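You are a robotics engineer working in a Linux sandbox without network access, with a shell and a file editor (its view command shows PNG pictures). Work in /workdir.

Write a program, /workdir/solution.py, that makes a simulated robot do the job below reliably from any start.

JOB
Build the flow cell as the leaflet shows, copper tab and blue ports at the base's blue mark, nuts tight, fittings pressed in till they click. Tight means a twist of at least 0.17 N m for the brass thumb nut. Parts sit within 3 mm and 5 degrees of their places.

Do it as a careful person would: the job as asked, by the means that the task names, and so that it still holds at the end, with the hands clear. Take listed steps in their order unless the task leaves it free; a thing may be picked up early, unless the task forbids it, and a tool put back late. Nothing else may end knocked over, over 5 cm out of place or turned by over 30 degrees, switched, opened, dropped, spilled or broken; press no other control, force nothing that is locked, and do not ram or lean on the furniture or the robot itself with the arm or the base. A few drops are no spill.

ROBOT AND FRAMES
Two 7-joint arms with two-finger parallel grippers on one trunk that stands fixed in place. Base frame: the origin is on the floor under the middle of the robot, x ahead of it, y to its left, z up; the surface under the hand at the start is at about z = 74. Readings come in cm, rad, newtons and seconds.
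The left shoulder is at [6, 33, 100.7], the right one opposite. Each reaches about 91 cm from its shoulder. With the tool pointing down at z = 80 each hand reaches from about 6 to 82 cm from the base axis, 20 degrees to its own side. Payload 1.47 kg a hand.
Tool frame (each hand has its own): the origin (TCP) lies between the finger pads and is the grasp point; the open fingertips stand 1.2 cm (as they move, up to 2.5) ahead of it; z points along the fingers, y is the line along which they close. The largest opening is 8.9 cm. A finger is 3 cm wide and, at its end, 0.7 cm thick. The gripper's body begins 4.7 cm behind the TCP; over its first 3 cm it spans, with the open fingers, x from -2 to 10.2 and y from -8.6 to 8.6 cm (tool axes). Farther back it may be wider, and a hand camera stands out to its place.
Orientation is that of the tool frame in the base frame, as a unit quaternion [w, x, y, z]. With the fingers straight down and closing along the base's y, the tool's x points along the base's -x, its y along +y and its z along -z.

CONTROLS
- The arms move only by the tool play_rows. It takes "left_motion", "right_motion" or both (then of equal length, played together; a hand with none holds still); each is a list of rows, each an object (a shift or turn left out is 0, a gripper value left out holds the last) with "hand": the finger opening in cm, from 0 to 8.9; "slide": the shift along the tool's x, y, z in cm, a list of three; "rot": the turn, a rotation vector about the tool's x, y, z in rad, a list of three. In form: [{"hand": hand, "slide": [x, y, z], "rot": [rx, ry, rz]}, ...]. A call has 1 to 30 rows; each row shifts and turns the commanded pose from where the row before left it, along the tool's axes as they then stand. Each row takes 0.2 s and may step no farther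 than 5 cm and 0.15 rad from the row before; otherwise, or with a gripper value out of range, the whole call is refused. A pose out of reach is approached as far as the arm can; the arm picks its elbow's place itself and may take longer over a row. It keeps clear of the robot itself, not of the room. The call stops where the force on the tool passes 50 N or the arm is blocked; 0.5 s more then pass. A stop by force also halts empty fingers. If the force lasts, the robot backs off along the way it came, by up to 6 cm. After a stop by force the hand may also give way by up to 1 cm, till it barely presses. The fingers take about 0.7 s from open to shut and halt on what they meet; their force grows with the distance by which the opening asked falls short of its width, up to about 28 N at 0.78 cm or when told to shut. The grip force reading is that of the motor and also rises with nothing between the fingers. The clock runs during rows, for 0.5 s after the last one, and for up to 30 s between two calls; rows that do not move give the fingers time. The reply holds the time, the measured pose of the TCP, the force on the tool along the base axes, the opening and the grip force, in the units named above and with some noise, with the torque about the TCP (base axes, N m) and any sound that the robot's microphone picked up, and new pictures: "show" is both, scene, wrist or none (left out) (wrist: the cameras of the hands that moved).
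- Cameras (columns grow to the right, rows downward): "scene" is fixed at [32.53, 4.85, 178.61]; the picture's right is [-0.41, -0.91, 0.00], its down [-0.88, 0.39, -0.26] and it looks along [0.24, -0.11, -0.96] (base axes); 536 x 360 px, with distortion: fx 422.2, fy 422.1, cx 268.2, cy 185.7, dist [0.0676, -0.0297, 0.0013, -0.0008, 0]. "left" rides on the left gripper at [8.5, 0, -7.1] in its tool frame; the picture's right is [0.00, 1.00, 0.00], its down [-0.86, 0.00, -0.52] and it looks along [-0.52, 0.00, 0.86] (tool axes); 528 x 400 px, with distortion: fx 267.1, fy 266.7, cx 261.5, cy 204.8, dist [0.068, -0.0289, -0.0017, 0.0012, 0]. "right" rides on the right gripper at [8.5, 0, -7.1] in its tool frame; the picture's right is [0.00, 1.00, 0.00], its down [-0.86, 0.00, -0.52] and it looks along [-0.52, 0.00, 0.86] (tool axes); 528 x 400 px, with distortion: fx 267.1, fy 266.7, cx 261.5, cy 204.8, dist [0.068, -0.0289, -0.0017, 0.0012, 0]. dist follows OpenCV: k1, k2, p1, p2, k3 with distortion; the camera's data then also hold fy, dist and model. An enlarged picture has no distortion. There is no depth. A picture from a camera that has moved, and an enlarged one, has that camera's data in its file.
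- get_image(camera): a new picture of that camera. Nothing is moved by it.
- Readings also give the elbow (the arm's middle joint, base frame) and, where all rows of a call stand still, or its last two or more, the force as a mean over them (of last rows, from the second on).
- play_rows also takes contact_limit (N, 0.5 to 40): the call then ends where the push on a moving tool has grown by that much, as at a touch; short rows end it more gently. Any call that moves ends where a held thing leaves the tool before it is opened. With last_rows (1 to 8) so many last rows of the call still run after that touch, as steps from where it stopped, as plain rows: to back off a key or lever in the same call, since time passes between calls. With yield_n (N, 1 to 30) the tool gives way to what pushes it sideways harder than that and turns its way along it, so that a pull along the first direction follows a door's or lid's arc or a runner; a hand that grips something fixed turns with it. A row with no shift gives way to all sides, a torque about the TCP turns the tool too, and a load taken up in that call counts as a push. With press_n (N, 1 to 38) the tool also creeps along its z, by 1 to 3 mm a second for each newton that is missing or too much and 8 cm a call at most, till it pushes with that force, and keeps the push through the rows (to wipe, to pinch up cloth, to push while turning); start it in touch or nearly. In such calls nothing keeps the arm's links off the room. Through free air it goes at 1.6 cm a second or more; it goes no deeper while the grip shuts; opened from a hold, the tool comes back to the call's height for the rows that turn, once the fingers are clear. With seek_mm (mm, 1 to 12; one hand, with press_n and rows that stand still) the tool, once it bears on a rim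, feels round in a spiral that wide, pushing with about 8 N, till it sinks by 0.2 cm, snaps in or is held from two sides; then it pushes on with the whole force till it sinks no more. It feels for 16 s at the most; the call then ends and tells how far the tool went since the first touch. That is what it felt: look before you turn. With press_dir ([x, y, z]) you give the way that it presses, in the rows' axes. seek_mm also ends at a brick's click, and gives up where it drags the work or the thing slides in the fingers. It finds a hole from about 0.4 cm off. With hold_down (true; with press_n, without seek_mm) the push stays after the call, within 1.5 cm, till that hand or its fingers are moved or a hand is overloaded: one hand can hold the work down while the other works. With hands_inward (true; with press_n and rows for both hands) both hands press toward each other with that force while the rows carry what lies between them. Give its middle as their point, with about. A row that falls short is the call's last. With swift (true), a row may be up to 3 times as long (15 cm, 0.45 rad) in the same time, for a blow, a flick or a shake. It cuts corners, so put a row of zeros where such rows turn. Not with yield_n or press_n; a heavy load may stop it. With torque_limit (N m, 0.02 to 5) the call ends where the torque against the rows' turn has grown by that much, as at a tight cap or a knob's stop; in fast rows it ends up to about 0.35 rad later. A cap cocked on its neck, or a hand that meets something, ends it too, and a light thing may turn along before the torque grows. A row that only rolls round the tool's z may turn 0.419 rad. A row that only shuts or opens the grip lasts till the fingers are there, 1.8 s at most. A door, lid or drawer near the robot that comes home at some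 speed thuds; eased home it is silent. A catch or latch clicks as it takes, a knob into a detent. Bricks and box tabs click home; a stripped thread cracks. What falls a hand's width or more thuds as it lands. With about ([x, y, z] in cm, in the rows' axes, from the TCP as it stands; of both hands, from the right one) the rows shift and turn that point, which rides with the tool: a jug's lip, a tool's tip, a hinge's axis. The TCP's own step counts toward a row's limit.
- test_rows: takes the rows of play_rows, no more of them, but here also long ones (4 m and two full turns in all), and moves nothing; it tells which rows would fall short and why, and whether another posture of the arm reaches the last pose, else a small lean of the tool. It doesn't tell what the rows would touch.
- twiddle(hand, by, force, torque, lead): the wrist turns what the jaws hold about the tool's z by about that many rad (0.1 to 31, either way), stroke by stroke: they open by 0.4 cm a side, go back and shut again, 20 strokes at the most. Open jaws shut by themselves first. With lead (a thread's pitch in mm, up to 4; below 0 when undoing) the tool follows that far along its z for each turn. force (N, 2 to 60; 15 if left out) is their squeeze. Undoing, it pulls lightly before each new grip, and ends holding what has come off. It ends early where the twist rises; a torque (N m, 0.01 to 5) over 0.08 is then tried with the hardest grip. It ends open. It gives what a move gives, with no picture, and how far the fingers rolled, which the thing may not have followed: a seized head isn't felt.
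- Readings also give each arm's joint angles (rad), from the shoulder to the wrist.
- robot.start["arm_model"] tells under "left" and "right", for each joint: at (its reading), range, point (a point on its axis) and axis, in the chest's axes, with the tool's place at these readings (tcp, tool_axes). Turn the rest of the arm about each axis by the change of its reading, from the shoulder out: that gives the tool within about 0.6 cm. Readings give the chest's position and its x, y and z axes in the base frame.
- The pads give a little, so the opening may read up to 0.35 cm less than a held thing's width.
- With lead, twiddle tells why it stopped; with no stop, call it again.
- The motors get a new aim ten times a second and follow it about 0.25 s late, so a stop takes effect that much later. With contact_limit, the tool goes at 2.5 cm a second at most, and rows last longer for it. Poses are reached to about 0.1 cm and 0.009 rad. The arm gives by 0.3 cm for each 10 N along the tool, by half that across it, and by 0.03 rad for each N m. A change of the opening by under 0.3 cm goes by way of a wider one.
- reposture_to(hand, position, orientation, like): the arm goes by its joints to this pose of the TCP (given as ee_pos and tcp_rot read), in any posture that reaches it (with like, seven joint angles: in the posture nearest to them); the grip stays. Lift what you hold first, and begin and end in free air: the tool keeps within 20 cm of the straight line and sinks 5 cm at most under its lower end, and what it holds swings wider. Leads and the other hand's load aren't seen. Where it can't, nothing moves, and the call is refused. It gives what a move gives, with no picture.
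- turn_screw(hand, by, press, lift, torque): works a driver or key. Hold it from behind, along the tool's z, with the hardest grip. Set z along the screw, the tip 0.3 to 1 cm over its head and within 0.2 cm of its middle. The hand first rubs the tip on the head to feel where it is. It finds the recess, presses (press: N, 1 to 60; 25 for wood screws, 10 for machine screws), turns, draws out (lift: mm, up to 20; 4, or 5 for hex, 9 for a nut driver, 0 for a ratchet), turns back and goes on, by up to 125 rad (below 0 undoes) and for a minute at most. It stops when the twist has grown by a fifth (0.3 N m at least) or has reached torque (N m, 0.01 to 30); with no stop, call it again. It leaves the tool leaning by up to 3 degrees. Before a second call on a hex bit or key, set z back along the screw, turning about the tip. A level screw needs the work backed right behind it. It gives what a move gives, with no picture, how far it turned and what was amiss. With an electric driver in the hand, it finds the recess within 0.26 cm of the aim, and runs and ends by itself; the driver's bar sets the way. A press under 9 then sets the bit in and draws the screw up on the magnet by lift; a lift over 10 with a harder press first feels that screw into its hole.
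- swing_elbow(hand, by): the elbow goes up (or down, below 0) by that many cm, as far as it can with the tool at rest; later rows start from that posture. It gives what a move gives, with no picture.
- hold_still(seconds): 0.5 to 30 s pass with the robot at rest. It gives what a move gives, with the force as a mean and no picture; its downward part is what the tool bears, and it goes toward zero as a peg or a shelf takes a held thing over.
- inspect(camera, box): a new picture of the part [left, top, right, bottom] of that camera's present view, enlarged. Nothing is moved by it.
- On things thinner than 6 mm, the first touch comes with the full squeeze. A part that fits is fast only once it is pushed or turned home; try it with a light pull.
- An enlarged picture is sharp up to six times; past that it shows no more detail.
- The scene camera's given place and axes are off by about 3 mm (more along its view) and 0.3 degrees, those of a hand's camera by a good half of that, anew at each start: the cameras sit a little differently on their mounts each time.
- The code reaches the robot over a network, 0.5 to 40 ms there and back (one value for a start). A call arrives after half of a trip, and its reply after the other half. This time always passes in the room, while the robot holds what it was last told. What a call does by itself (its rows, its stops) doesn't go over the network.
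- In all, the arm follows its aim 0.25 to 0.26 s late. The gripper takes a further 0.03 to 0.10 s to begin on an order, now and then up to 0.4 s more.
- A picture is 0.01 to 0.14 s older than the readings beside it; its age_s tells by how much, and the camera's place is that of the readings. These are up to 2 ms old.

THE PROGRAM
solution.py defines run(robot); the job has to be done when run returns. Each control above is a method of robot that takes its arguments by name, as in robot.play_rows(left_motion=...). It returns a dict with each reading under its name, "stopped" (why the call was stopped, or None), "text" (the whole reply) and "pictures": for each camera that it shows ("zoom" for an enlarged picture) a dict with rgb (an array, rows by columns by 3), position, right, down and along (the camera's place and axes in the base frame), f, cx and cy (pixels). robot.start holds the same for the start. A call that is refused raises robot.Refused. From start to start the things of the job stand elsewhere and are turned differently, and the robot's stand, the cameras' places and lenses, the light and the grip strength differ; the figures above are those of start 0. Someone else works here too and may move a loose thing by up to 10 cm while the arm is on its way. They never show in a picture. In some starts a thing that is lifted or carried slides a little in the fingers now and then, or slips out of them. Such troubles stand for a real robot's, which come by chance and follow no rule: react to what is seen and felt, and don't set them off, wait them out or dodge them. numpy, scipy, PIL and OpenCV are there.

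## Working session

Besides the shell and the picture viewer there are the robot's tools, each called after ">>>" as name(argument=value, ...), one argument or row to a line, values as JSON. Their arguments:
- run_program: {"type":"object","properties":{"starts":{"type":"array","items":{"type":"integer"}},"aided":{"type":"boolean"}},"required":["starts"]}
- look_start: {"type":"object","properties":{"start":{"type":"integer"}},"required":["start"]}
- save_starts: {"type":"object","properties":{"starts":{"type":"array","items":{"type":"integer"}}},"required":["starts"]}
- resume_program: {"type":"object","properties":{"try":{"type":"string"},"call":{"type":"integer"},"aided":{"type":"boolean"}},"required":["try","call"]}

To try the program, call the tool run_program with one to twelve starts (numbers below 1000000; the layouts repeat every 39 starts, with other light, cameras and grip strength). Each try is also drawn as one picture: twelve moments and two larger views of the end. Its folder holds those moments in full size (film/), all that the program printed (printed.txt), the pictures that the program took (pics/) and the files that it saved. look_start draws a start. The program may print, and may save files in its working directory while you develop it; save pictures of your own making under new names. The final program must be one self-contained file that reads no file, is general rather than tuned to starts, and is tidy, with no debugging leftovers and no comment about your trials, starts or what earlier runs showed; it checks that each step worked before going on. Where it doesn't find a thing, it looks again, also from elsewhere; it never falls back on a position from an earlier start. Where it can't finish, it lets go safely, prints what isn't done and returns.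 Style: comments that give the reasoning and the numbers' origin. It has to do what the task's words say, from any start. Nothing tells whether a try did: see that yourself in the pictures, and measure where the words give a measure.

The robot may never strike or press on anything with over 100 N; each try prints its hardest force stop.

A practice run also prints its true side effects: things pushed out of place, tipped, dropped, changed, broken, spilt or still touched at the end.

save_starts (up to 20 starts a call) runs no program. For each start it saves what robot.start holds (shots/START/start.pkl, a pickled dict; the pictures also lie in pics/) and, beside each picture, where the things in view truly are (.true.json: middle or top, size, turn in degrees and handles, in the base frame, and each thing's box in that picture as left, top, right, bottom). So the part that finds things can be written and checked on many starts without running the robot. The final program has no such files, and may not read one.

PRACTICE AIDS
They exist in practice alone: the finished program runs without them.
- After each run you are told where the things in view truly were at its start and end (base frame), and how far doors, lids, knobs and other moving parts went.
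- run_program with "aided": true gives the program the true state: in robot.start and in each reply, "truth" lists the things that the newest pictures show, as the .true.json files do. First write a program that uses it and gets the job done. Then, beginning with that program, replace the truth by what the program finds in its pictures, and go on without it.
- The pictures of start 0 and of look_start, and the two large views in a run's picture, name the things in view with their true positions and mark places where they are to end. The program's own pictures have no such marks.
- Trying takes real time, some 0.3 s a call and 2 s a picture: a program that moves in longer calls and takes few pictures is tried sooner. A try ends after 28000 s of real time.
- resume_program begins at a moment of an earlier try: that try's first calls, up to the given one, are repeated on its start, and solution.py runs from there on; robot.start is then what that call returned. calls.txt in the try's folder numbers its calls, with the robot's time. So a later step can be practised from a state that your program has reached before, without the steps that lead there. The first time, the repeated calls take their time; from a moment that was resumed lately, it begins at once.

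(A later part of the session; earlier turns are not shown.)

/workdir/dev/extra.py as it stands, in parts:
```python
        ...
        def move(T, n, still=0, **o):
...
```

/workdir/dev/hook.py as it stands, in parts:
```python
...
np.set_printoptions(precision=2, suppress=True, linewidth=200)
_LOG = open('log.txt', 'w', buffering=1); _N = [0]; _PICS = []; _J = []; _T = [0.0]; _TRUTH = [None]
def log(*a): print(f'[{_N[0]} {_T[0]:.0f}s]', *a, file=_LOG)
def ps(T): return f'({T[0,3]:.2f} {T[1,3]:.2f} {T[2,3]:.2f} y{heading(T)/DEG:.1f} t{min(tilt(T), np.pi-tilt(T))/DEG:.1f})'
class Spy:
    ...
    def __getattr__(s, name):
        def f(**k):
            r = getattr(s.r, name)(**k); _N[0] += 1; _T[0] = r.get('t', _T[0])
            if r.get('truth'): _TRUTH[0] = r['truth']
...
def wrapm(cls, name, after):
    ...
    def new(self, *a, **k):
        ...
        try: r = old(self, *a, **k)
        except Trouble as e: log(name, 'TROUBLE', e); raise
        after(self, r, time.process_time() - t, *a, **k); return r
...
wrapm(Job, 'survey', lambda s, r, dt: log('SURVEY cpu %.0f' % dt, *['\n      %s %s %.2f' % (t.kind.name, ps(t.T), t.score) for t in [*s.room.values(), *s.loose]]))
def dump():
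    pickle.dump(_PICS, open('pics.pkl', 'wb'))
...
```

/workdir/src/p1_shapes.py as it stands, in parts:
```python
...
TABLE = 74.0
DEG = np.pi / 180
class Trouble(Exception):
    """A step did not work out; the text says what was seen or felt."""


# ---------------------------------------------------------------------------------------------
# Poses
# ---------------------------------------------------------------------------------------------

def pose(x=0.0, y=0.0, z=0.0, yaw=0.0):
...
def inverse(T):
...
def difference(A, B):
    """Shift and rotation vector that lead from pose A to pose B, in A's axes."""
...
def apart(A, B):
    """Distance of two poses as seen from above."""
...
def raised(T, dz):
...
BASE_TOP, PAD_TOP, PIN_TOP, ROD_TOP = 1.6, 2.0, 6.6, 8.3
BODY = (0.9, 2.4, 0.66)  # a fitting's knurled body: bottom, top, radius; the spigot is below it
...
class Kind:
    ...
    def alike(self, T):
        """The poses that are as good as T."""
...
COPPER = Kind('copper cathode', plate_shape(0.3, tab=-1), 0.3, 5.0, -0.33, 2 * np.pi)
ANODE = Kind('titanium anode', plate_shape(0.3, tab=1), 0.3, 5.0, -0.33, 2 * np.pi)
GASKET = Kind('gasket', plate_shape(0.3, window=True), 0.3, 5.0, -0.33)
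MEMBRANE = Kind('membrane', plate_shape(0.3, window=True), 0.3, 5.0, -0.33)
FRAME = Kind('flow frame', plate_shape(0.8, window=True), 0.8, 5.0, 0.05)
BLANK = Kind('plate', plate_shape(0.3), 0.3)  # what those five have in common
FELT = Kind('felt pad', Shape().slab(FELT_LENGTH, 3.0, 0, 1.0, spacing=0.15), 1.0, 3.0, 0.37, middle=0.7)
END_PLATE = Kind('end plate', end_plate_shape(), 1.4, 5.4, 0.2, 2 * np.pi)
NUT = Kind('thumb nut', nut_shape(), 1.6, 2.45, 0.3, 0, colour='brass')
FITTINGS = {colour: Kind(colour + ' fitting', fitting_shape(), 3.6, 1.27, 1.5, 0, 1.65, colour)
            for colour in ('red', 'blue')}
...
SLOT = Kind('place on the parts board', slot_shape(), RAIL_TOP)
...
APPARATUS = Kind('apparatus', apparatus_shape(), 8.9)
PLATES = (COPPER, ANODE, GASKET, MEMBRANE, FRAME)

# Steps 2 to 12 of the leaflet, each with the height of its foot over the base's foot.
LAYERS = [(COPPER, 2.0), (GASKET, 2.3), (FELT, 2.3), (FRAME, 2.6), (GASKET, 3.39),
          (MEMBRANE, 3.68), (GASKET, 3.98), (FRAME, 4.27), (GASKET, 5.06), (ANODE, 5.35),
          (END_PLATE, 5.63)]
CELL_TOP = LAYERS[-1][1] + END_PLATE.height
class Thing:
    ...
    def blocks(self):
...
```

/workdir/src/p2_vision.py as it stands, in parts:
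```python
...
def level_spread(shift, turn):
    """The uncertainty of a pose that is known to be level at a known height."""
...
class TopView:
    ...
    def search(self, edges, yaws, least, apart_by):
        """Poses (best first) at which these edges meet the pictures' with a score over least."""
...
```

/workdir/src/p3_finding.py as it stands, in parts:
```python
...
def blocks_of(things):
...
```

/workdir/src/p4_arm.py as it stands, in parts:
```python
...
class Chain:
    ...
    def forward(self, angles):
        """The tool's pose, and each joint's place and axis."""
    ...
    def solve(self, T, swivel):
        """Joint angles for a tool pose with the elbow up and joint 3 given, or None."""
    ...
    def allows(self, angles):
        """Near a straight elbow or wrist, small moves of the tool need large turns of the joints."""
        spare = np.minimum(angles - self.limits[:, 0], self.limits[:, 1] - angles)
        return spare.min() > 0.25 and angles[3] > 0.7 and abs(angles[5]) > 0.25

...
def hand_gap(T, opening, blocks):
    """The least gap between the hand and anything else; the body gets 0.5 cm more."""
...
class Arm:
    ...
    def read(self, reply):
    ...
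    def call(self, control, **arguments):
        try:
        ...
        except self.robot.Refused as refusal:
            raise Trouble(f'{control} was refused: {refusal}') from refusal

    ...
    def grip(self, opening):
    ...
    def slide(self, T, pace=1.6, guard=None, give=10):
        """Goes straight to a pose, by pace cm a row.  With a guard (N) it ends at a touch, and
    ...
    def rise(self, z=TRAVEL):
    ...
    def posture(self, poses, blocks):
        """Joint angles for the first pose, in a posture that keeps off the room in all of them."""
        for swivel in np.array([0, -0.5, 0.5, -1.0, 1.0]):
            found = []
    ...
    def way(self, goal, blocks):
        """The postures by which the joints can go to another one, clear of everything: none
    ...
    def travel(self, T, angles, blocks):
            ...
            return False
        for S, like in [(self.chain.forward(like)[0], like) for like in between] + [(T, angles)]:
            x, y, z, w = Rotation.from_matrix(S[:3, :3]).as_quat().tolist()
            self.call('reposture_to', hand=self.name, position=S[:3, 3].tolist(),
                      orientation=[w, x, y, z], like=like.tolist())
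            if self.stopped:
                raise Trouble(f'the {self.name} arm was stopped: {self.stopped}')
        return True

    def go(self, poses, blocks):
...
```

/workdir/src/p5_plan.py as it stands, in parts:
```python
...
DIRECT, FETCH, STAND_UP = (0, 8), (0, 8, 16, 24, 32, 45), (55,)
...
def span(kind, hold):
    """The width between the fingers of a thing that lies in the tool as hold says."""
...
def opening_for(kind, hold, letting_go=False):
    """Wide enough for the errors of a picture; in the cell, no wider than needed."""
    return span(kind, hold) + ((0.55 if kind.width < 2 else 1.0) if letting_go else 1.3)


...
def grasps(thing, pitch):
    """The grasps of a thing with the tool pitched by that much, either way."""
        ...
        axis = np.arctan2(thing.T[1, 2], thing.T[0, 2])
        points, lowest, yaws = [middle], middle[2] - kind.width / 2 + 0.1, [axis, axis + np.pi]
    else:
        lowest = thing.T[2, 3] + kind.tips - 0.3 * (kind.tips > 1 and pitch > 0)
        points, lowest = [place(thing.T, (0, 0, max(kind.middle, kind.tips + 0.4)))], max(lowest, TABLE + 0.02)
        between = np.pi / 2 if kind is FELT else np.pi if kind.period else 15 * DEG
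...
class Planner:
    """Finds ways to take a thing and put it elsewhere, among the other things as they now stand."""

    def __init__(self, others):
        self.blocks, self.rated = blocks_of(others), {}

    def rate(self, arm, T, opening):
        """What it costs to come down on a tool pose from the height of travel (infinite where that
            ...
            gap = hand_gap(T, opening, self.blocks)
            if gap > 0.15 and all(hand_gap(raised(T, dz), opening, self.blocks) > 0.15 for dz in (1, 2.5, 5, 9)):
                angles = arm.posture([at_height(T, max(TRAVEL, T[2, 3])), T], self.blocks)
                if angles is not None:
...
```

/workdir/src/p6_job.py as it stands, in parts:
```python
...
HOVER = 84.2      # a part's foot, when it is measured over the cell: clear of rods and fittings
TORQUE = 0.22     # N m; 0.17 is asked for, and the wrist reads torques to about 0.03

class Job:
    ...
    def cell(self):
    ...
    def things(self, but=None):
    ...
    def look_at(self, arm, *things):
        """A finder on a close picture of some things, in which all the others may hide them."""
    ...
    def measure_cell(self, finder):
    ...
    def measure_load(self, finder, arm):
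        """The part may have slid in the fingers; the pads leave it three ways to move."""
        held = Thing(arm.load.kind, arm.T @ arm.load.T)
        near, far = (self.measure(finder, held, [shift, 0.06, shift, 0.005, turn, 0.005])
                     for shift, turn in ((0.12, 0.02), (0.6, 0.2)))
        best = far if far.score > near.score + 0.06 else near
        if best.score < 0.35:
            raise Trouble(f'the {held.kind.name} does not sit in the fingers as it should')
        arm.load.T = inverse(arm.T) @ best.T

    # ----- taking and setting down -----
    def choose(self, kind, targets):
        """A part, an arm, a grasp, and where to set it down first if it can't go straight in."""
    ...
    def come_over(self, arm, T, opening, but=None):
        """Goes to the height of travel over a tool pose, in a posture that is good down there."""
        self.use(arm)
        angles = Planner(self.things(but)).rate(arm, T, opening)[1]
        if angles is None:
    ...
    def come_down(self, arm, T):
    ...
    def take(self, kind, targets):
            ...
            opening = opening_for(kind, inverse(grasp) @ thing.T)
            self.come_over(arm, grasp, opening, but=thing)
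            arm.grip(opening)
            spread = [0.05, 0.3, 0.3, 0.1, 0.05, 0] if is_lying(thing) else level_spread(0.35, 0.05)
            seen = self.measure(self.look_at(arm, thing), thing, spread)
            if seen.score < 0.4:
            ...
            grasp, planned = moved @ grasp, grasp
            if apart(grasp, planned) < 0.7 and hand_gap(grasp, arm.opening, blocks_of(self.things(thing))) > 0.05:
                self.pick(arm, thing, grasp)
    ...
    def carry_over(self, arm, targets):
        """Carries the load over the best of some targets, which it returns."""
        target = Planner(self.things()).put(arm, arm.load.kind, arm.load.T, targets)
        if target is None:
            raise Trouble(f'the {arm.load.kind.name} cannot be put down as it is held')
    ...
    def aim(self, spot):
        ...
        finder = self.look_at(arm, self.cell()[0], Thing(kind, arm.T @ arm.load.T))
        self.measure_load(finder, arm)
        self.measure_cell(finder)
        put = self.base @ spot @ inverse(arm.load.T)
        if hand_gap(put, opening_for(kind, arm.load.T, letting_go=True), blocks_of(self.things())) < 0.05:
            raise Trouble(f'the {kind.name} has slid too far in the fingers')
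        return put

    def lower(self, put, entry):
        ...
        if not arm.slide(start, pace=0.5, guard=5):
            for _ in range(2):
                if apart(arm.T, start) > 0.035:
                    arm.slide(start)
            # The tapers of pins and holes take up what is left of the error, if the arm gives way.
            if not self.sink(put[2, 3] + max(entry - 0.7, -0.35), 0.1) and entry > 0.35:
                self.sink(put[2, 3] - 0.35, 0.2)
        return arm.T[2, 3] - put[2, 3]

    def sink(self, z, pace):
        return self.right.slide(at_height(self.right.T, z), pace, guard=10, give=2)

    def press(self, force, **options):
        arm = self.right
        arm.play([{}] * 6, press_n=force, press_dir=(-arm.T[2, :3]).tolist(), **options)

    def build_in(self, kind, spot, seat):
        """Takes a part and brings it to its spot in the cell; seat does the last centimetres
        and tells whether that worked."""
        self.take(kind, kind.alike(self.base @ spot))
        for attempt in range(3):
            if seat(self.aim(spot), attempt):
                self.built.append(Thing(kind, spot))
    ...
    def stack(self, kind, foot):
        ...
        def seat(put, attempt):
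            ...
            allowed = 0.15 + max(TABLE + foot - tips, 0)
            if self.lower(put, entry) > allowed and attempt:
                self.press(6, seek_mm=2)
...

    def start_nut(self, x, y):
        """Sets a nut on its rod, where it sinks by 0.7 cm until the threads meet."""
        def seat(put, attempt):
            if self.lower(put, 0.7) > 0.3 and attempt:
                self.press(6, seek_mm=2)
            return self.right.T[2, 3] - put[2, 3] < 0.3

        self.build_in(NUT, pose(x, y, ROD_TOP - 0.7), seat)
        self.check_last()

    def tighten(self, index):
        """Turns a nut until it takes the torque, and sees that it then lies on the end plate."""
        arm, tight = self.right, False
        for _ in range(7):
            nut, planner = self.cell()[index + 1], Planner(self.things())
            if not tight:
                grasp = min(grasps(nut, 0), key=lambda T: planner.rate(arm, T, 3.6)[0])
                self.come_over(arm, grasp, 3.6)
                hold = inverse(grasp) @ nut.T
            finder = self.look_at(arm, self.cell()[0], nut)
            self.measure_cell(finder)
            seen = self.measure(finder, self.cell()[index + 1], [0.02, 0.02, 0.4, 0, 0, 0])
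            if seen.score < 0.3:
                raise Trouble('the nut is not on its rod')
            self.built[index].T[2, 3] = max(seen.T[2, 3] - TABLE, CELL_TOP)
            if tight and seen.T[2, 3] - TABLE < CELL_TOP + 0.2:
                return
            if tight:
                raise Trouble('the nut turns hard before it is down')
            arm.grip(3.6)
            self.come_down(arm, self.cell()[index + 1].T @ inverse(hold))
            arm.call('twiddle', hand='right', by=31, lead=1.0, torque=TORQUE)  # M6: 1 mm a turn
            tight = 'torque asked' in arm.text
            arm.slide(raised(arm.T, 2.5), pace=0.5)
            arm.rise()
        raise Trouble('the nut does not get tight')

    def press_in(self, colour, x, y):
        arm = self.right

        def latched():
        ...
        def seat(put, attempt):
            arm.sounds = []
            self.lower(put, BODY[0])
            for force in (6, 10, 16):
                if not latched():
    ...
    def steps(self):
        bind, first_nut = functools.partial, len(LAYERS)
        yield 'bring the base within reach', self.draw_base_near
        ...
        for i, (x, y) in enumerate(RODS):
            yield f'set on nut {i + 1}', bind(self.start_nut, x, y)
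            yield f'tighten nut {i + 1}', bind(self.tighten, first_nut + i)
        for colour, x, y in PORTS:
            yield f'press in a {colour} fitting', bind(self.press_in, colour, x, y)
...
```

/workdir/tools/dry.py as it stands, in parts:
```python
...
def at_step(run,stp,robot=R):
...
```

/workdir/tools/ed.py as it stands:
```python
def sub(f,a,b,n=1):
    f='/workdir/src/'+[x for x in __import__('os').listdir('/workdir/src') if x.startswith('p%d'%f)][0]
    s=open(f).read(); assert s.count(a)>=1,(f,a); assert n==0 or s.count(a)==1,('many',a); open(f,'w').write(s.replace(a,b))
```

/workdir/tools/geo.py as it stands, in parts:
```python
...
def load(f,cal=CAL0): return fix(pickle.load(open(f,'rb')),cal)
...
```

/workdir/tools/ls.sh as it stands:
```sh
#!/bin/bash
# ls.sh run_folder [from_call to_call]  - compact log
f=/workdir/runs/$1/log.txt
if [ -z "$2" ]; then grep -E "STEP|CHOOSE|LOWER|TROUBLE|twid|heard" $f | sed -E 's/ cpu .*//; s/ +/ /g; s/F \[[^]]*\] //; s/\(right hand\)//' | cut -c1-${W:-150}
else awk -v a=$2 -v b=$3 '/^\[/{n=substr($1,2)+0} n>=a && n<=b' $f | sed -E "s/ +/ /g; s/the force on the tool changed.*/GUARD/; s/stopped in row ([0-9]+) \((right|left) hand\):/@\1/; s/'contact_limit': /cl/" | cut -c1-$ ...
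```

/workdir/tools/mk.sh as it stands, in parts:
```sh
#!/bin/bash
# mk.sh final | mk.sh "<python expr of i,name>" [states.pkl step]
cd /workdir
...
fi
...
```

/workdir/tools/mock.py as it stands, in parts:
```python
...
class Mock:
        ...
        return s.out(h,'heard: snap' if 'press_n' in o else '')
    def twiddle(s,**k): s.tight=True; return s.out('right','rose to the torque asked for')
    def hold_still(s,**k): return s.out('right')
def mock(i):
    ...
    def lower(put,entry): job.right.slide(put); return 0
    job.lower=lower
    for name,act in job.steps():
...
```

```bash
cd /workdir; rm dev/extra.py; cp -r src src_021; cat > /tmp/e.py <<'E'
exec(open('/workdir/tools/ed.py').read())
sub(1,"1.0, 3.0, 0.37, middle=0.7)","1.0, 3.0, 0.48, middle=0.75)")
# --- arm
sub(4,'''        for S, like in [(self.chain.forward(like)[0], like) for like in between] + [(T, angles)]:
            x, y, z, w = Rotation.from_matrix(S[:3, :3]).as_quat().tolist()
            self.call('reposture_to', hand=self.name, position=S[:3, 3].tolist(),
                      orientation=[w, x, y, z], like=like.tolist())
            if self.stopped:
                raise Trouble(f'the {self.name} arm was stopped: {self.stopped}')
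        return True
''','''        for like in between:
            self.reposture(self.chain.forward(like)[0], like)
        self.reposture(T, angles)
        return True

    def reposture(self, T, angles, halvings=3):
        """One leg of a way.  Where the robot refuses it as a whole, it is gone in halves."""
        x, y, z, w = Rotation.from_matrix(T[:3, :3]).as_quat().tolist()
        try:
            self.call('reposture_to', hand=self.name, position=T[:3, 3].tolist(),
                      orientation=[w, x, y, z], like=angles.tolist())
        except Refusal:
            if not halvings:
                raise
            middle = (self.angles + angles) / 2
            self.reposture(self.chain.forward(middle)[0], middle, halvings - 1)
            self.reposture(T, angles, halvings - 1)
        if self.stopped:
            raise Trouble(f'the {self.name} arm was stopped: {self.stopped}')
''')
sub(4,"raise Trouble(f'{control} was refused: {refusal}') from refusal","raise Refusal(f'{control} was refused: {refusal}') from refusal")
sub(1,'''    """A step did not work out; the text says what was seen or felt."""
''','''    """A step did not work out; the text says what was seen or felt."""


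class Refusal(Trouble):
    """The robot did not take an order, and nothing has moved."""
''')
# --- plan
sub(5,'''    """Wide enough for the errors of a picture; in the cell, no wider than needed."""
    return span(kind, hold) + ((0.55 if kind.width < 2 else 1.0) if letting_go else 1.3)
''','''    """The least opening that allows for the errors of a picture, or that frees the thing."""
    return span(kind, hold) + ((0.55 if kind.width < 2 else 1.0) if letting_go else 0.8)
''')
sub(5,'''middle[2] - kind.width / 2 + 0.1, [axis, axis + np.pi]
''','''middle[2] - kind.width / 2 + 0.1, [axis, axis + np.pi]
        if pitch < STAND_UP[0] * DEG:  # off its middle, for the fingers to pass something
            points += [middle + along * thing.T[:3, 2] for along in (-0.8, 0.8)]
''')
sub(5,'''    def __init__(self, others):
        self.blocks, self.rated = blocks_of(others), {}
''','''    def __init__(self, others, margin=0.15):
        self.blocks, self.margin, self.rated = blocks_of(others), margin, {}
''')
sub(5,'''            if gap > 0.15 and all(hand_gap(raised(T, dz), opening, self.blocks) > 0.15 for dz in (1, 2.5, 5, 9)):
''','''            if gap > self.margin and all(hand_gap(raised(T, dz), opening, self.blocks) > self.margin
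                                         for dz in (1, 2.5, 5, 9)):
''')
# --- job
sub(6,'''TORQUE = 0.22 ''','''GRAZE = -0.1      # the gap still taken once a plan is under way; it is within a picture's error
PITCH = 0.1       # of the M6 rods' thread
TORQUE = 0.22 ''')
sub(6,'''        """The part may have slid in the fingers; the pads leave it three ways to move."""
        held = Thing(arm.load.kind, arm.T @ arm.load.T)
        near, far = (self.measure(finder, held, [shift, 0.06, shift, 0.005, turn, 0.005])
                     for shift, turn in ((0.12, 0.02), (0.6, 0.2)))
        best = far if far.score > near.score + 0.06 else near
        if best.score < 0.35:
            raise Trouble(f'the {held.kind.name} does not sit in the fingers as it should')
        arm.load.T = inverse(arm.T) @ best.T
''','''        """Measures the part in the fingers, and tells whether it has slid there; the pads leave it
        three ways to move.  A small part's size says little about its distance from the camera,
        so it is taken to sit where it was grasped, or straight below, while the picture allows."""
        held = Thing(arm.load.kind, arm.T @ arm.load.T)
        sideways = 0.03 if held.kind in SMALL else 0.12
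        near, far = (self.measure(finder, held, [x, 0.06, z, 0.005, turn, 0.005])
                     for x, z, turn in ((sideways, 0.12, 0.02), (0.6, 0.6, 0.2)))
        best = far if far.score > near.score + 0.15 else near
        if best.score < 0.35:
            raise Trouble(f'the {held.kind.name} does not sit in the fingers as it should')
        arm.load.T = inverse(arm.T) @ best.T
        return best is far or np.linalg.norm(difference(held.T, best.T)[:3]) > 0.3
''')
sub(1,"PLATES = (COPPER, ANODE, GASKET, MEMBRANE, FRAME)\n","PLATES, SMALL = (COPPER, ANODE, GASKET, MEMBRANE, FRAME), (FELT, NUT, *FITTINGS.values())\n")
sub(6,"angles = Planner(self.things(but)).rate(arm, T, opening)[1]","angles = Planner(self.things(but), GRAZE).rate(arm, T, opening)[1]")
sub(6,'''            self.come_over(arm, grasp, opening, but=thing)
            arm.grip(opening)
''','''            self.come_over(arm, grasp, opening, but=thing)
            roomy = Planner(self.things(but=thing), 0.3).rate(arm, grasp, opening + 0.5)[0] < np.inf
            arm.grip(opening + 0.5 * roomy)
''')
sub(6,"blocks_of(self.things(thing))) > 0.05:","blocks_of(self.things(thing))) > 0:")
sub(6,'''        target = Planner(self.things()).put(arm, arm.load.kind, arm.load.T, targets)
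''','''        target = Planner(self.things(), GRAZE).put(arm, arm.load.kind, arm.load.T, targets)
''')
sub(6,'''        self.measure_load(finder, arm)
        self.measure_cell(finder)
        put = self.base @ spot @ inverse(arm.load.T)
        if hand_gap(put, opening_for(kind, arm.load.T, letting_go=True), blocks_of(self.things())) < 0.05:
            raise Trouble(f'the {kind.name} has slid too far in the fingers')
        return put
''','''        slid = self.measure_load(finder, arm)
        self.measure_cell(finder)
        put = self.base @ spot @ inverse(arm.load.T)
        if kind in FITTINGS.values():  # the ports are in the end plate, which has play on the rods
            plate = self.cell()[len(LAYERS)]
            put = self.measure(finder, plate, level_spread(0.07, 0.01), arm).T @ inverse(plate.T) @ put
        gap = hand_gap(put, opening_for(kind, arm.load.T, letting_go=True), blocks_of(self.things()))
        if gap < GRAZE or slid and kind in SMALL:
            raise Trouble(f'the {kind.name} has slid in the fingers')
        return put
''')
sub(6,'''            for _ in range(2):
                if apart(arm.T, start) > 0.035:
                    arm.slide(start)
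            # The tapers of pins and holes take up what is left of the error, if the arm gives way.
            if not self.sink(put[2, 3] + max(entry - 0.7, -0.35), 0.1) and entry > 0.35:
                self.sink(put[2, 3] - 0.35, 0.2)
        return arm.T[2, 3] - put[2, 3]
''','''            for _ in range(2):
                if apart(arm.T, start) > 0.07:
                    arm.slide(start)
            # The tapers of pins and holes take up what is left of the error, if the arm gives way.
            if not self.sink(put[2, 3] + max(entry - 0.7, -0.35), 0.1) and entry > 0.35:
                self.sink(put[2, 3] - 0.35, 0.2)
        return arm.T[2, 3] - put[2, 3]

    def settle(self, put):
        """A part that has stopped on a taper goes on once the arm has given way."""
        for _ in range(3):
            before = self.right.T[2, 3]
            self.sink(put[2, 3] - 0.35, 0.1)
            if self.right.T[2, 3] > before - 0.08:
                break
        return self.right.T[2, 3] - put[2, 3]
''')
sub(6,"for attempt in range(3):\n            if seat(","for attempt in range(4):\n            if seat(")
sub(6,"if self.lower(put, entry) > allowed and attempt:","if self.lower(put, entry) > allowed and self.settle(put) > allowed and attempt:")
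a=open('/workdir/src/p6_job.py').read(); i=a.index("    def start_nut("); j=a.index("    def press_in(")
a=a[:i]+'''    def start_nut(self, x, y):
        """Sets a nut on its rod, where it sinks by 0.7 cm until the threads meet."""
        def seat(put, attempt):
            if self.lower(put, 0.7) > 0.1 and self.settle(put) > 0.25 and attempt:
                self.press(6, seek_mm=2)
                self.settle(put)
            return abs(self.right.T[2, 3] - put[2, 3]) < 0.25

        self.build_in(NUT, pose(x, y, ROD_TOP - 0.7), seat)

    def measure_nut(self, nut):
        """Comes over a nut on its rod.  Returns the tool's pose on it, relative to the base, and
        the gap under the nut (None if it is not there)."""
        arm, planner = self.right, Planner(self.things(), GRAZE)
        on_rod = Thing(NUT, self.base @ nut.T)
        grasp = min(grasps(on_rod, 0), key=lambda T: planner.rate(arm, T, 3.6)[0])
        self.come_over(arm, grasp, 3.6)
        hold = inverse(grasp) @ on_rod.T
        finder = self.look_at(arm, self.cell()[0], on_rod)
        self.measure_cell(finder)
        seen = self.measure(finder, Thing(NUT, self.base @ nut.T), [0.02, 0.02, 0.4, 0, 0, 0])
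        if seen.score < 0.3:
            return None, None
        nut.T[2, 3] = max(seen.T[2, 3] - TABLE, CELL_TOP)
        return self.base @ nut.T @ inverse(hold), nut.T[2, 3] - CELL_TOP

    def turn_nut(self, grasp, by):
        """Returns how far the fingers turned, and whether the torque was reached."""
        arm = self.right
        arm.grip(3.6)
        self.come_down(arm, grasp)
        arm.call('twiddle', hand='right', by=by, lead=10 * PITCH, torque=TORQUE)
        rolled, tight = float(re.search(r'rolled: (\\S+)', arm.text)[1]), 'torque asked' in arm.text
        arm.slide(raised(arm.T, 2.5), pace=0.5)
        arm.rise()
        return rolled, tight

    def screw_on(self, index, x, y):
        """Runs a nut down to just over the end plate.  The rods stand outside the stack, so a nut
        that pressed now would tip the plate up over the other rods' threads."""
        if len(self.built) == index:
            self.start_nut(x, y)
        for _ in range(5):
            grasp, gap = self.measure_nut(self.built[index])
            if gap is None:
                self.built.pop()
                raise Trouble('the nut is not on its rod')
            if gap < 0.22:
                return
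            if self.turn_nut(grasp, min((gap - 0.13) / PITCH * 2 * np.pi, 31))[1]:
                raise Trouble('the nut turns hard before it is down')
        raise Trouble('the nut does not run down its thread')

    def tighten(self):
        """Tightens crosswise.  Each nut relieves the others, so it goes round until none yields."""
        nuts, firm = [thing for thing in self.built if thing.kind is NUT], 0
        for nut in itertools.islice(itertools.cycle(nuts), 20):
            grasp, gap = self.measure_nut(nut)
            if gap is None:
                raise Trouble('a nut is not seen on its rod')
            rolled, tight = self.turn_nut(grasp, 31)
            firm = 0 if not tight or gap > 0.3 else firm + 1 if rolled < 0.3 else 1
            if firm == len(nuts):
                return
        raise Trouble('the nuts do not get tight')

'''+a[j:]
open('/workdir/src/p6_job.py','w').write(a)
sub(6,'''            yield f'set on nut {i + 1}', bind(self.start_nut, x, y)
            yield f'tighten nut {i + 1}', bind(self.tighten, first_nut + i)
''','''            yield f'screw on nut {i + 1}', bind(self.screw_on, len(LAYERS) + i, x, y)
        yield 'tighten the nuts', self.tighten
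''')
sub(6,"bind, first_nut = functools.partial, len(LAYERS)","bind = functools.partial")
sub(6,'''            self.lower(put, BODY[0])
            for force''','''            if self.lower(put, BODY[0]) > 0.1 and not latched():
                self.settle(put)
            for force''')
E
python3 /tmp/e.py; python3 - <<'E'
s=open('/workdir/dev/hook.py').read()
s=s.replace("""            r = getattr(s.r, name)(**k); _N""","""            if _T[0] > _CAP[0] or _CAP[1] < 0: raise RuntimeError('dev cap')
            try: r = getattr(s.r, name)(**k)
            except s.r.Refused as e: log('   REFUSED', name, str(e)[:80], np.round(k.get('position', 0), 1), np.round(k.get('like', 0), 2), getattr(_J[0], k.get('hand', 'right')).angles); raise
            _N""")
s=s.replace("_TRUTH = [None]","_TRUTH = [None]; _CAP = [2700, 9]")
s=s.replace("def dump():","""wrapm(Job, 'settle', lambda s, r, dt, put: log('  SETTLE short %.2f' % r, 'off', difference(put, s.right.T)[:2]))
_print = print
def print(*a):
    _print(f'[{_N[0]}]', *a); log('PRINT', *a)
    if 'looking again' in str(a): _CAP[1] -= 1; dump()
def dump():""")
s=s.replace("log(name, 'TROUBLE', e); raise","raise")
open('/workdir/dev/hook.py','w').write(s)
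s=open('/workdir/tools/ls.sh').read().replace("TROUBLE","PRINT|SETTLE|REFUSED"); open('/workdir/tools/ls.sh','w').write(s)
s=open('/workdir/tools/mock.py').read()
s=s.replace("s.tight=True; return s.out('right','rose to the torque asked for')","s.tight=True; return s.out('right','fingers rolled: 0.1\\n'+'rose to the torque asked for'*(k['by']==31))")
s=s.replace("job.lower=lower","job.lower=lower; job.settle=lambda put: 0")
open('/workdir/tools/mock.py','w').write(s)
E
sed -i 's/^for s,stp/for s,stp/' /tmp/d.py; cat > /tmp/d.py <<'E'
exec(open('/workdir/tools/mock.py').read().split("def mock(i)")[0])
job=at_step('021_start11',23)
k=FITTINGS['blue']; t=time.time()
r=job.choose(k,k.alike(job.base@pose(-1.45,1.5,CELL_TOP-0.9))); print(r[1].name,ps(r[2]),ps(r[3][0]),time.time()-t)
E
python3 /tmp/d.py; (python3 tools/mock.py 0 11 & python3 tools/mock.py 9 12; wait)
```

```text
9 , in call
    self.read(getattr(self.robot, control)(**arguments))
              ~~~~~~~~~~~~~~~~~~~~~~~~~~~~^^^^^^^^^^^^^
  File "/workdir/tools/mock.py", line 27, in twiddle
    def twiddle(s,**k): s.tight=True; return s.out('right','fingers rolled: 0.1\n'+'rose to the torque asked for'*(k['by']==31))
                                                                                   ~~~~~~~~~~~~~~~~~~~~~~~~~~~~~~^^~~~~~~~~~~~~
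TypeError: can't multiply sequence by non-int of type 'numpy.bool'

12 , in call
    self.read(getattr(self.robot, control)(**arguments))
              ~~~~~~~~~~~~~~~~~~~~~~~~~~~~^^^^^^^^^^^^^
  File "/workdir/tools/mock.py", line 27, in twiddle
    def twiddle(s,**k): s.tight=True; return s.out('right','fingers rolled: 0.1\n'+'rose to the torque asked for'*(k['by']==31))
                                                                                   ~~~~~~~~~~~~~~~~~~~~~~~~~~~~~~^^~~~~~~~~~~~~
TypeError: can't multiply sequence by non-int of type 'numpy.bool'

0 , in call
    self.read(getattr(self.robot, control)(**arguments))
              ~~~~~~~~~~~~~~~~~~~~~~~~~~~~^^^^^^^^^^^^^
  File "/workdir/tools/mock.py", line 27, in twiddle
    def twiddle(s,**k): s.tight=True; return s.out('right','fingers rolled: 0.1\n'+'rose to the torque asked for'*(k['by']==31))
                                                                                   ~~~~~~~~~~~~~~~~~~~~~~~~~~~~~~^^~~~~~~~~~~~~
TypeError: can't multiply sequence by non-int of type 'numpy.bool'

11 , in call
    self.read(getattr(self.robot, control)(**arguments))
              ~~~~~~~~~~~~~~~~~~~~~~~~~~~~^^^^^^^^^^^^^
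  File "/workdir/tools/mock.py", line 27, in twiddle
    def twiddle(s,**k): s.tight=True; return s.out('right','fingers rolled: 0.1\n'+'rose to the torque asked for'*(k['by']==31))
                                                                                   ~~~~~~~~~~~~~~~~~~~~~~~~~~~~~~^^~~~~~~~~~~~~
TypeError: can't multiply sequence by non-int of type 'numpy.bool'
Traceback (most recent call last):
  File "/tmp/d.py", line 4, in <module>
    r=job.choose(k,k.alike(job.base@pose(-1.45,1.5,CELL_TOP-0.9))); print(r[1].name,ps(r[2]),ps(r[3][0]),time.time()-t)
  File "/workdir/src/p6_job.py", line 192, in choose
    raise Trouble(f'there is no room to grasp the {kind.name}')
Trouble: there is no room to grasp the blue fitting
```

```bash
cd /workdir; sed -i "s/\*(k\['by'\]==31)/*bool(k['by']==31)/" tools/mock.py; python3 - <<'E'
exec(open('/workdir/tools/ed.py').read())
sub(6,"by=by, lead","by=float(by), lead")
E
cat > /tmp/d.py <<'E'
exec(open('/workdir/tools/mock.py').read().split("def mock(i)")[0])
job=at_step('021_start11',23)
th=job.loose[0]; pl=Planner(job.things(but=th)); arm=job.right
for p in (0,8,16,24,32,45):
  for T in grasps(th,p*DEG):
    o=opening_for(th.kind,inverse(T)@th.T); g=hand_gap(T,o,pl.blocks)
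    if g>0.1:
      info=[]
      for sw in (0,-0.5,0.5,-1,1):
        al=arm.chain.allows; arm.chain.allows=lambda a: True
        q=arm.chain.solve(T,sw); arm.chain.allows=al
        info.append('-' if q is None else 'q7 %.1f q4 %.1f g%.0f'%(q[6],q[3],arm.chain.gap(q,pl.blocks)))
      print(p,ps(T),T[:3,2].round(1),'gap %.2f'%g,'%.2f'%min(hand_gap(raised(T,d),o,pl.blocks) for d in (1,2.5,5,9)),pl.rate(arm,T,o)[0],info)
print({t.kind.name: round(float(hand_gap(T,2.07,t.blocks())),2) for T in [g for g in grasps(th,24*DEG) if g[0,2]>0 and g[0,0]>0][:1] for t in job.things(but=th) if t.kind is not SLOT})
E
python3 /tmp/d.py
```

```text
0 (75.43 -22.02 76.60 y176.2 t0.0) [ 0.  0. -1.] gap 0.50 0.50 inf ['q7 -2.9 q4 0.9 g5', 'q7 -3.1 q4 0.9 g5', 'q7 -2.7 q4 0.9 g3', 'q7 3.0 q4 0.9 g5', 'q7 -2.6 q4 0.9 g1']
8 (75.13 -22.00 76.78 y176.2 t8.0) [ 0.1 -0.  -1. ] gap 0.38 0.50 inf ['q7 -2.9 q4 1.3 g6', 'q7 3.1 q4 1.2 g6', 'q7 -2.6 q4 1.2 g2', 'q7 2.9 q4 1.2 g6', 'q7 -2.4 q4 1.2 g-2']
16 (75.33 -22.02 76.92 y176.2 t16.0) [ 0.3 -0.  -1. ] gap 0.40 0.91 inf ['q7 -2.8 q4 1.4 g5', 'q7 3.1 q4 1.4 g5', 'q7 -2.5 q4 1.4 g1', 'q7 2.9 q4 1.4 g5', 'q7 -2.3 q4 1.4 g-4']
{'wall': 2.5, 'leaflet': 0.4, 'apparatus': 2.5, 'fitting holder': 0.8, 'base': 1.42, 'copper cathode': 2.5, 'gasket': 2.5, 'felt pad': 2.5, 'flow frame': 2.5, 'membrane': 2.5, 'titanium anode': 2.5, 'end plate': 0.06, 'thumb nut': 0.44, 'red fitting': 2.5, 'blue fitting': 2.5}
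```

```bash
cd /workdir; python3 - <<'E'
exec(open('/workdir/tools/ed.py').read())
sub(4,"for swivel in np.array([0, -0.5, 0.5, -1.0, 1.0]):","for swivel in (0, -0.3, 0.3, -0.6, 0.6, -1.0, 1.0):")
sub(4,"return spare.min() > 0.25 and angles[3]","return spare[:6].min() > 0.25 and spare[6] > 0.15 and angles[3]")
E
cat > /tmp/d.py <<'E'
exec(open('/workdir/tools/mock.py').read().split("def mock(i)")[0])
job=at_step('021_start11',23)
k=FITTINGS['blue']; t=time.time()
r=job.choose(k,k.alike(job.base@pose(-1.45,1.5,CELL_TOP-0.9))); print(r[1].name,ps(r[2]),ps(r[3][0]),time.time()-t)
E
python3 /tmp/d.py; (python3 tools/mock.py 0 11 1 & python3 tools/mock.py 9 12 17; wait); tools/mk.sh True
```

```text
right (75.13 -22.00 76.78 y176.2 t8.0) (65.65 -24.00 74.64 y180.0 t90.0) 6.361886501312256
0 60s 362 []
9 68s 430 []
11 92s 439 []
12 104s 404 []
1 89s 426 []
17 71s 386 []
1802 solution.py
```

>>> run_program(
  starts=[0,1,5,6,8,9,11,12,15,16,18,19],
  aided=true,
)

```text
start 0: the program crashed; ended at 1 s after 1 calls; force stops 0; side effects: none; picture: runs/023_start0/film.png
truly, at the start (base frame, cm): cell base middle [58.4, -12.0, 78.2], turned 15.0 degrees; copper cathode middle [46.8, 16.8, 75.6], turned -177.0 degrees; black gasket middle [48.5, 8.9, 75.6], turned -177.0 degrees; white flow frame middle [69.7, 2.1, 75.9], turned 3.0 degrees; black gasket middle [59.4, 1.5, 75.6], turned 3.0 degrees; orange membrane middle [58.9, 9.5, 75.6], turned 3.0 degrees; black gasket middle [69.3, 10.1, 75.6], turned 3.0 degrees; white flow frame middle [49.0, 0.9, 75.9], turned -177.0 degrees; black gasket middle [58.4, 17.5, 75.6], turned 3.0 degrees; titanium anode middle [70.0, 18.2, 75.6], turned 3.0 degrees; carbon felt pad middle [49.4, -41.2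, 74.5], turned -83.0 degrees; cell end plate middle [37.9, -22.1, 74.7], turned 92.0 degrees; brass thumb nut middle [45.7, -13.1, 74.8], turned 9.0 degrees; brass thumb nut middle [53.5, -22.2, 74.8], turned 69.0 degrees; brass thumb nut middle [64.1, -25.1, 74.8], turned 36.0 degrees; brass thumb nut middle [55.8, -39.1, 74.8], turned 66.0 degrees
truly, at the end (base frame, cm): cell base middle [58.4, -12.0, 78.2], turned 15.0 degrees; copper cathode middle [46.8, 16.8, 75.6], turned -177.0 degrees; black gasket middle [48.5, 8.9, 75.6], turned -177.0 degrees; white flow frame middle [69.7, 2.1, 75.9], turned 3.0 degrees; black gasket middle [59.4, 1.5, 75.6], turned 3.0 degrees; orange membrane middle [58.9, 9.5, 75.6], turned 3.0 degrees; black gasket middle [69.3, 10.1, 75.6], turned 3.0 degrees; white flow frame middle [49.0, 0.9, 75.9], turned -177.0 degrees; black gasket middle [58.4, 17.5, 75.6], turned 3.0 degrees; titanium anode middle [70.0, 18.2, 75.6], turned 3.0 degrees; carbon felt pad middle [49.4, -41.2, 74.5], turned -83.0 degrees; cell end plate middle [37.9, -22.1, 74.7], turned 92.0 degrees; brass thumb nut middle [45.7, -13.1, 74.8], turned 9.0 degrees; brass thumb nut middle [53.5, -22.2, 74.8], turned 69.0 degrees; brass thumb nut middle [64.1, -25.1, 74.8], turned 36.0 degrees; brass thumb nut middle [55.8, -39.1, 74.8], turned 66.0 degrees
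tion.py", line 1755, in new
    try: r = old(self, *a, **k)
             ~~~^^^^^^^^^^^^^^^
  File "solution.py", line 1312, in survey
    arm.slide(pose(*arm.T[:3, 3]) @ step(turn=(-15 * DEG, 0, 0)) @ tool(np.pi - 0.2 * (self.surveys - 1)))
    ~~~~~~~~~^^^^^^^^^^^^^^^^^^^^^^^^^^^^^^^^^^^^^^^^^^^^^^^^^^^^^^^^^^^^^^^^^^^^^^^^^^^^^^^^^^^^^^^^^^^^^
  File "solution.py", line 962, in slide
    self.play(rows[first:first + 30], yield_n=give, **({'contact_limit': guard} if guard else {}))
    ~~~~~~~~~^^^^^^^^^^^^^^^^^^^^^^^^^^^^^^^^^^^^^^^^^^^^^^^^^^^^^^^^^^^^^^^^^^^^^^^^^^^^^^^^^^^^^
  File "solution.py", line 949, in play
    self.call('play_rows', **{self.name + '_motion': rows}, **options)
    ~~~~~~~~~^^^^^^^^^^^^^^^^^^^^^^^^^^^^^^^^^^^^^^^^^^^^^^^^^^^^^^^^^
  File "solution.py", line 944, in call
    self.read(getattr(self.robot, control)(**arguments))
              ~~~~~~~~~~~~~~~~~~~~~~~~~~~~^^^^^^^^^^^^^
  File "solution.py", line 1748, in f
    log('   ', name[:4], h[0], len(k.get(h + '_motion', [])), o or '', r[h + '_ee_pos'], 'w', r[h + '_width'], 'F', r[h + '_wrist_force'], 'q3 %.1f q7 %.1f' % tuple(np.array(r[h + '_joint angles'])[[2, 6]]), *extra)
    ~~~^^^^^^^^^^^^^^^^^^^^^^^^^^^^^^^^^^^^^^^^^^^^^^^^^^^^^^^^^^^^^^^^^^^^^^^^^^^^^^^^^^^^^^^^^^^^^^^^^^^^^^^^^^^^^^^^^^^^^^^^^^^^^^^^^^^^^^^^^^^^^^^^^^^^^^^^^^^^^^^^^^^^^^^^^^^^^^^^^^^^^^^^^^^^^^^^^^^^^^^^^^^^^^^^
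  File "solution.py", line 1730, in log
    def log(*a): print(f'[{_N[0]} {_T[0]:.0f}s]', *a, file=_LOG)
                 ~~~~~^^^^^^^^^^^^^^^^^^^^^^^^^^^^^^^^^^^^^^^^^^
TypeError: print() got an unexpected keyword argument 'file'

During handling of the above exception, another exception occurred:

Traceback (most recent call last):
  File "solution.py", line 1799, in run
    except Exception: print(traceback.format_exc()[-900:]); log(traceback.format_exc())
                      ~~~~~^^^^^^^^^^^^^^^^^^^^^^^^^^^^^^^
  File "solution.py", line 1768, in print
    _print(f'[{_N[0]}]', *a); log('PRINT', *a)
                              ~~~^^^^^^^^^^^^^
  File "solution.py", line 1730, in log
    def log(*a): print(f'[{_N[0]} {_T[0]:.0f}s]', *a, file=_LOG)
                 ~~~~~^^^^^^^^^^^^^^^^^^^^^^^^^^^^^^^^^^^^^^^^^^
TypeError: print() got an unexpected keyword argument 'file'

start 1: the program crashed; ended at 1 s after 1 calls; force stops 0; side effects: none; picture: runs/023_start1/film.png
truly, at the start (base frame, cm): cell base middle [58.6, -14.4, 78.2], turned -47.0 degrees; copper cathode middle [50.4, 15.5, 75.6], turned 176.0 degrees; black gasket middle [51.1, 7.4, 75.6], turned 176.0 degrees; white flow frame middle [71.3, -1.9, 75.9], turned -4.0 degrees; black gasket middle [60.9, -1.2, 75.6], turned -4.0 degrees; orange membrane middle [61.4, 6.8, 75.6], turned -4.0 degrees; black gasket middle [71.8, 6.1, 75.6], turned -4.0 degrees; white flow frame middle [50.6, -0.6, 75.9], turned 176.0 degrees; black gasket middle [61.9, 14.8, 75.6], turned -4.0 degrees; titanium anode middle [73.5, 14.0, 75.6], turned -4.0 degrees; carbon felt pad middle [90.4, -35.9, 74.5], turned -79.0 degrees; cell end plate middle [44.3, -29.9, 74.7], turned 81.0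 degrees; brass thumb nut middle [74.0, -16.3, 74.8], turned 48.0 degrees; brass thumb nut middle [57.3, -27.2, 74.8], turned -164.0 degrees; brass thumb nut middle [62.6, -38.3, 74.8], turned 143.0 degrees; brass thumb nut middle [65.6, -33.3, 74.8], turned 50.0 degrees
truly, at the end (base frame, cm): cell base middle [58.6, -14.4, 78.2], turned -47.0 degrees; copper cathode middle [50.4, 15.5, 75.6], turned 176.0 degrees; black gasket middle [51.1, 7.4, 75.6], turned 176.0 degrees; white flow frame middle [71.3, -1.9, 75.9], turned -4.0 degrees; black gasket middle [60.9, -1.2, 75.6], turned -4.0 degrees; orange membrane middle [61.4, 6.8, 75.6], turned -4.0 degrees; black gasket middle [71.8, 6.1, 75.6], turned -4.0 degrees; white flow frame middle [50.6, -0.6, 75.9], turned 176.0 degrees; black gasket middle [61.9, 14.8, 75.6], turned -4.0 degrees; titanium anode middle [73.5, 14.0, 75.6], turned -4.0 degrees; carbon felt pad middle [90.4, -35.9, 74.5], turned -79.0 degrees; cell end plate middle [44.3, -29.9, 74.7], turned 81.0 degrees; brass thumb nut middle [74.0, -16.3, 74.8], turned 48.0 degrees; brass thumb nut middle [57.3, -27.2, 74.8], turned -164.0 degrees; brass thumb nut middle [62.6, -38.3, 74.8], turned 143.0 degrees; brass thumb nut middle [65.6, -33.3, 74.8], turned 50.0 degrees
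tion.py", line 1755, in new
    try: r = old(self, *a, **k)
             ~~~^^^^^^^^^^^^^^^
  File "solution.py", line 1312, in survey
    arm.slide(pose(*arm.T[:3, 3]) @ step(turn=(-15 * DEG, 0, 0)) @ tool(np.pi - 0.2 * (self.surveys - 1)))
    ~~~~~~~~~^^^^^^^^^^^^^^^^^^^^^^^^^^^^^^^^^^^^^^^^^^^^^^^^^^^^^^^^^^^^^^^^^^^^^^^^^^^^^^^^^^^^^^^^^^^^^
  File "solution.py", line 962, in slide
    self.play(rows[first:first + 30], yield_n=give, **({'contact_limit': guard} if guard else {}))
    ~~~~~~~~~^^^^^^^^^^^^^^^^^^^^^^^^^^^^^^^^^^^^^^^^^^^^^^^^^^^^^^^^^^^^^^^^^^^^^^^^^^^^^^^^^^^^^
  File "solution.py", line 949, in play
    self.call('play_rows', **{self.name + '_motion': rows}, **options)
    ~~~~~~~~~^^^^^^^^^^^^^^^^^^^^^^^^^^^^^^^^^^^^^^^^^^^^^^^^^^^^^^^^^
  File "solution.py", line 944, in call
    self.read(getattr(self.robot, control)(**arguments))
              ~~~~~~~~~~~~~~~~~~~~~~~~~~~~^^^^^^^^^^^^^
  File "solution.py", line 1748, in f
    log('   ', name[:4], h[0], len(k.get(h + '_motion', [])), o or '', r[h + '_ee_pos'], 'w', r[h + '_width'], 'F', r[h + '_wrist_force'], 'q3 %.1f q7 %.1f' % tuple(np.array(r[h + '_joint angles'])[[2, 6]]), *extra)
    ~~~^^^^^^^^^^^^^^^^^^^^^^^^^^^^^^^^^^^^^^^^^^^^^^^^^^^^^^^^^^^^^^^^^^^^^^^^^^^^^^^^^^^^^^^^^^^^^^^^^^^^^^^^^^^^^^^^^^^^^^^^^^^^^^^^^^^^^^^^^^^^^^^^^^^^^^^^^^^^^^^^^^^^^^^^^^^^^^^^^^^^^^^^^^^^^^^^^^^^^^^^^^^^^^^^
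  File "solution.py", line 1730, in log
    def log(*a): print(f'[{_N[0]} {_T[0]:.0f}s]', *a, file=_LOG)
                 ~~~~~^^^^^^^^^^^^^^^^^^^^^^^^^^^^^^^^^^^^^^^^^^
TypeError: print() got an unexpected keyword argument 'file'

During handling of the above exception, another exception occurred:

Traceback (most recent call last):
  File "solution.py", line 1799, in run
    except Exception: print(traceback.format_exc()[-900:]); log(traceback.format_exc())
                      ~~~~~^^^^^^^^^^^^^^^^^^^^^^^^^^^^^^^
  File "solution.py", line 1768, in print
    _print(f'[{_N[0]}]', *a); log('PRINT', *a)
                              ~~~^^^^^^^^^^^^^
  File "solution.py", line 1730, in log
    def log(*a): print(f'[{_N[0]} {_T[0]:.0f}s]', *a, file=_LOG)
                 ~~~~~^^^^^^^^^^^^^^^^^^^^^^^^^^^^^^^^^^^^^^^^^^
TypeError: print() got an unexpected keyword argument 'file'

start 5: the program crashed; ended at 1 s after 1 calls; force stops 0; side effects: none; picture: runs/023_start5/film.png
truly, at the start (base frame, cm): cell base middle [51.7, -10.4, 78.2], turned 167.0 degrees; copper cathode middle [43.1, 23.6, 75.6], turned 176.0 degrees; black gasket middle [43.8, 15.5, 75.6], turned 176.0 degrees; white flow frame middle [64.0, 6.1, 75.9], turned -4.0 degrees; black gasket middle [53.6, 6.8, 75.6], turned -4.0 degrees; orange membrane middle [54.1, 14.8, 75.6], turned -4.0 degrees; black gasket middle [64.5, 14.1, 75.6], turned -4.0 degrees; white flow frame middle [43.2, 7.5, 75.9], turned 176.0 degrees; black gasket middle [54.7, 22.8, 75.6], turned -4.0 degrees; titanium anode middle [66.3, 22.0, 75.6], turned -4.0 degrees; carbon felt pad middle [56.1, -37.4, 74.5], turned 177.0 degrees; cell end plate middle [50.7, -25.4, 74.7], turned -112.0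 degrees; brass thumb nut middle [70.2, -13.8, 74.8], turned -78.0 degrees; brass thumb nut middle [61.2, -22.7, 74.8], turned 69.0 degrees; brass thumb nut middle [60.5, -32.2, 74.8], turned 104.0 degrees; brass thumb nut middle [63.7, -37.1, 74.8], turned 2.0 degrees
truly, at the end (base frame, cm): cell base middle [51.7, -10.4, 78.2], turned 167.0 degrees; copper cathode middle [43.1, 23.6, 75.6], turned 176.0 degrees; black gasket middle [43.8, 15.5, 75.6], turned 176.0 degrees; white flow frame middle [64.0, 6.1, 75.9], turned -4.0 degrees; black gasket middle [53.6, 6.8, 75.6], turned -4.0 degrees; orange membrane middle [54.1, 14.8, 75.6], turned -4.0 degrees; black gasket middle [64.5, 14.1, 75.6], turned -4.0 degrees; white flow frame middle [43.2, 7.5, 75.9], turned 176.0 degrees; black gasket middle [54.7, 22.8, 75.6], turned -4.0 degrees; titanium anode middle [66.3, 22.0, 75.6], turned -4.0 degrees; carbon felt pad middle [56.1, -37.4, 74.5], turned 177.0 degrees; cell end plate middle [50.7, -25.4, 74.7], turned -112.0 degrees; brass thumb nut middle [70.2, -13.8, 74.8], turned -78.0 degrees; brass thumb nut middle [61.2, -22.7, 74.8], turned 69.0 degrees; brass thumb nut middle [60.5, -32.2, 74.8], turned 104.0 degrees; brass thumb nut middle [63.7, -37.1, 74.8], turned 2.0 degrees
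tion.py", line 1755, in new
    try: r = old(self, *a, **k)
             ~~~^^^^^^^^^^^^^^^
  File "solution.py", line 1312, in survey
    arm.slide(pose(*arm.T[:3, 3]) @ step(turn=(-15 * DEG, 0, 0)) @ tool(np.pi - 0.2 * (self.surveys - 1)))
    ~~~~~~~~~^^^^^^^^^^^^^^^^^^^^^^^^^^^^^^^^^^^^^^^^^^^^^^^^^^^^^^^^^^^^^^^^^^^^^^^^^^^^^^^^^^^^^^^^^^^^^
  File "solution.py", line 962, in slide
    self.play(rows[first:first + 30], yield_n=give, **({'contact_limit': guard} if guard else {}))
    ~~~~~~~~~^^^^^^^^^^^^^^^^^^^^^^^^^^^^^^^^^^^^^^^^^^^^^^^^^^^^^^^^^^^^^^^^^^^^^^^^^^^^^^^^^^^^^
  File "solution.py", line 949, in play
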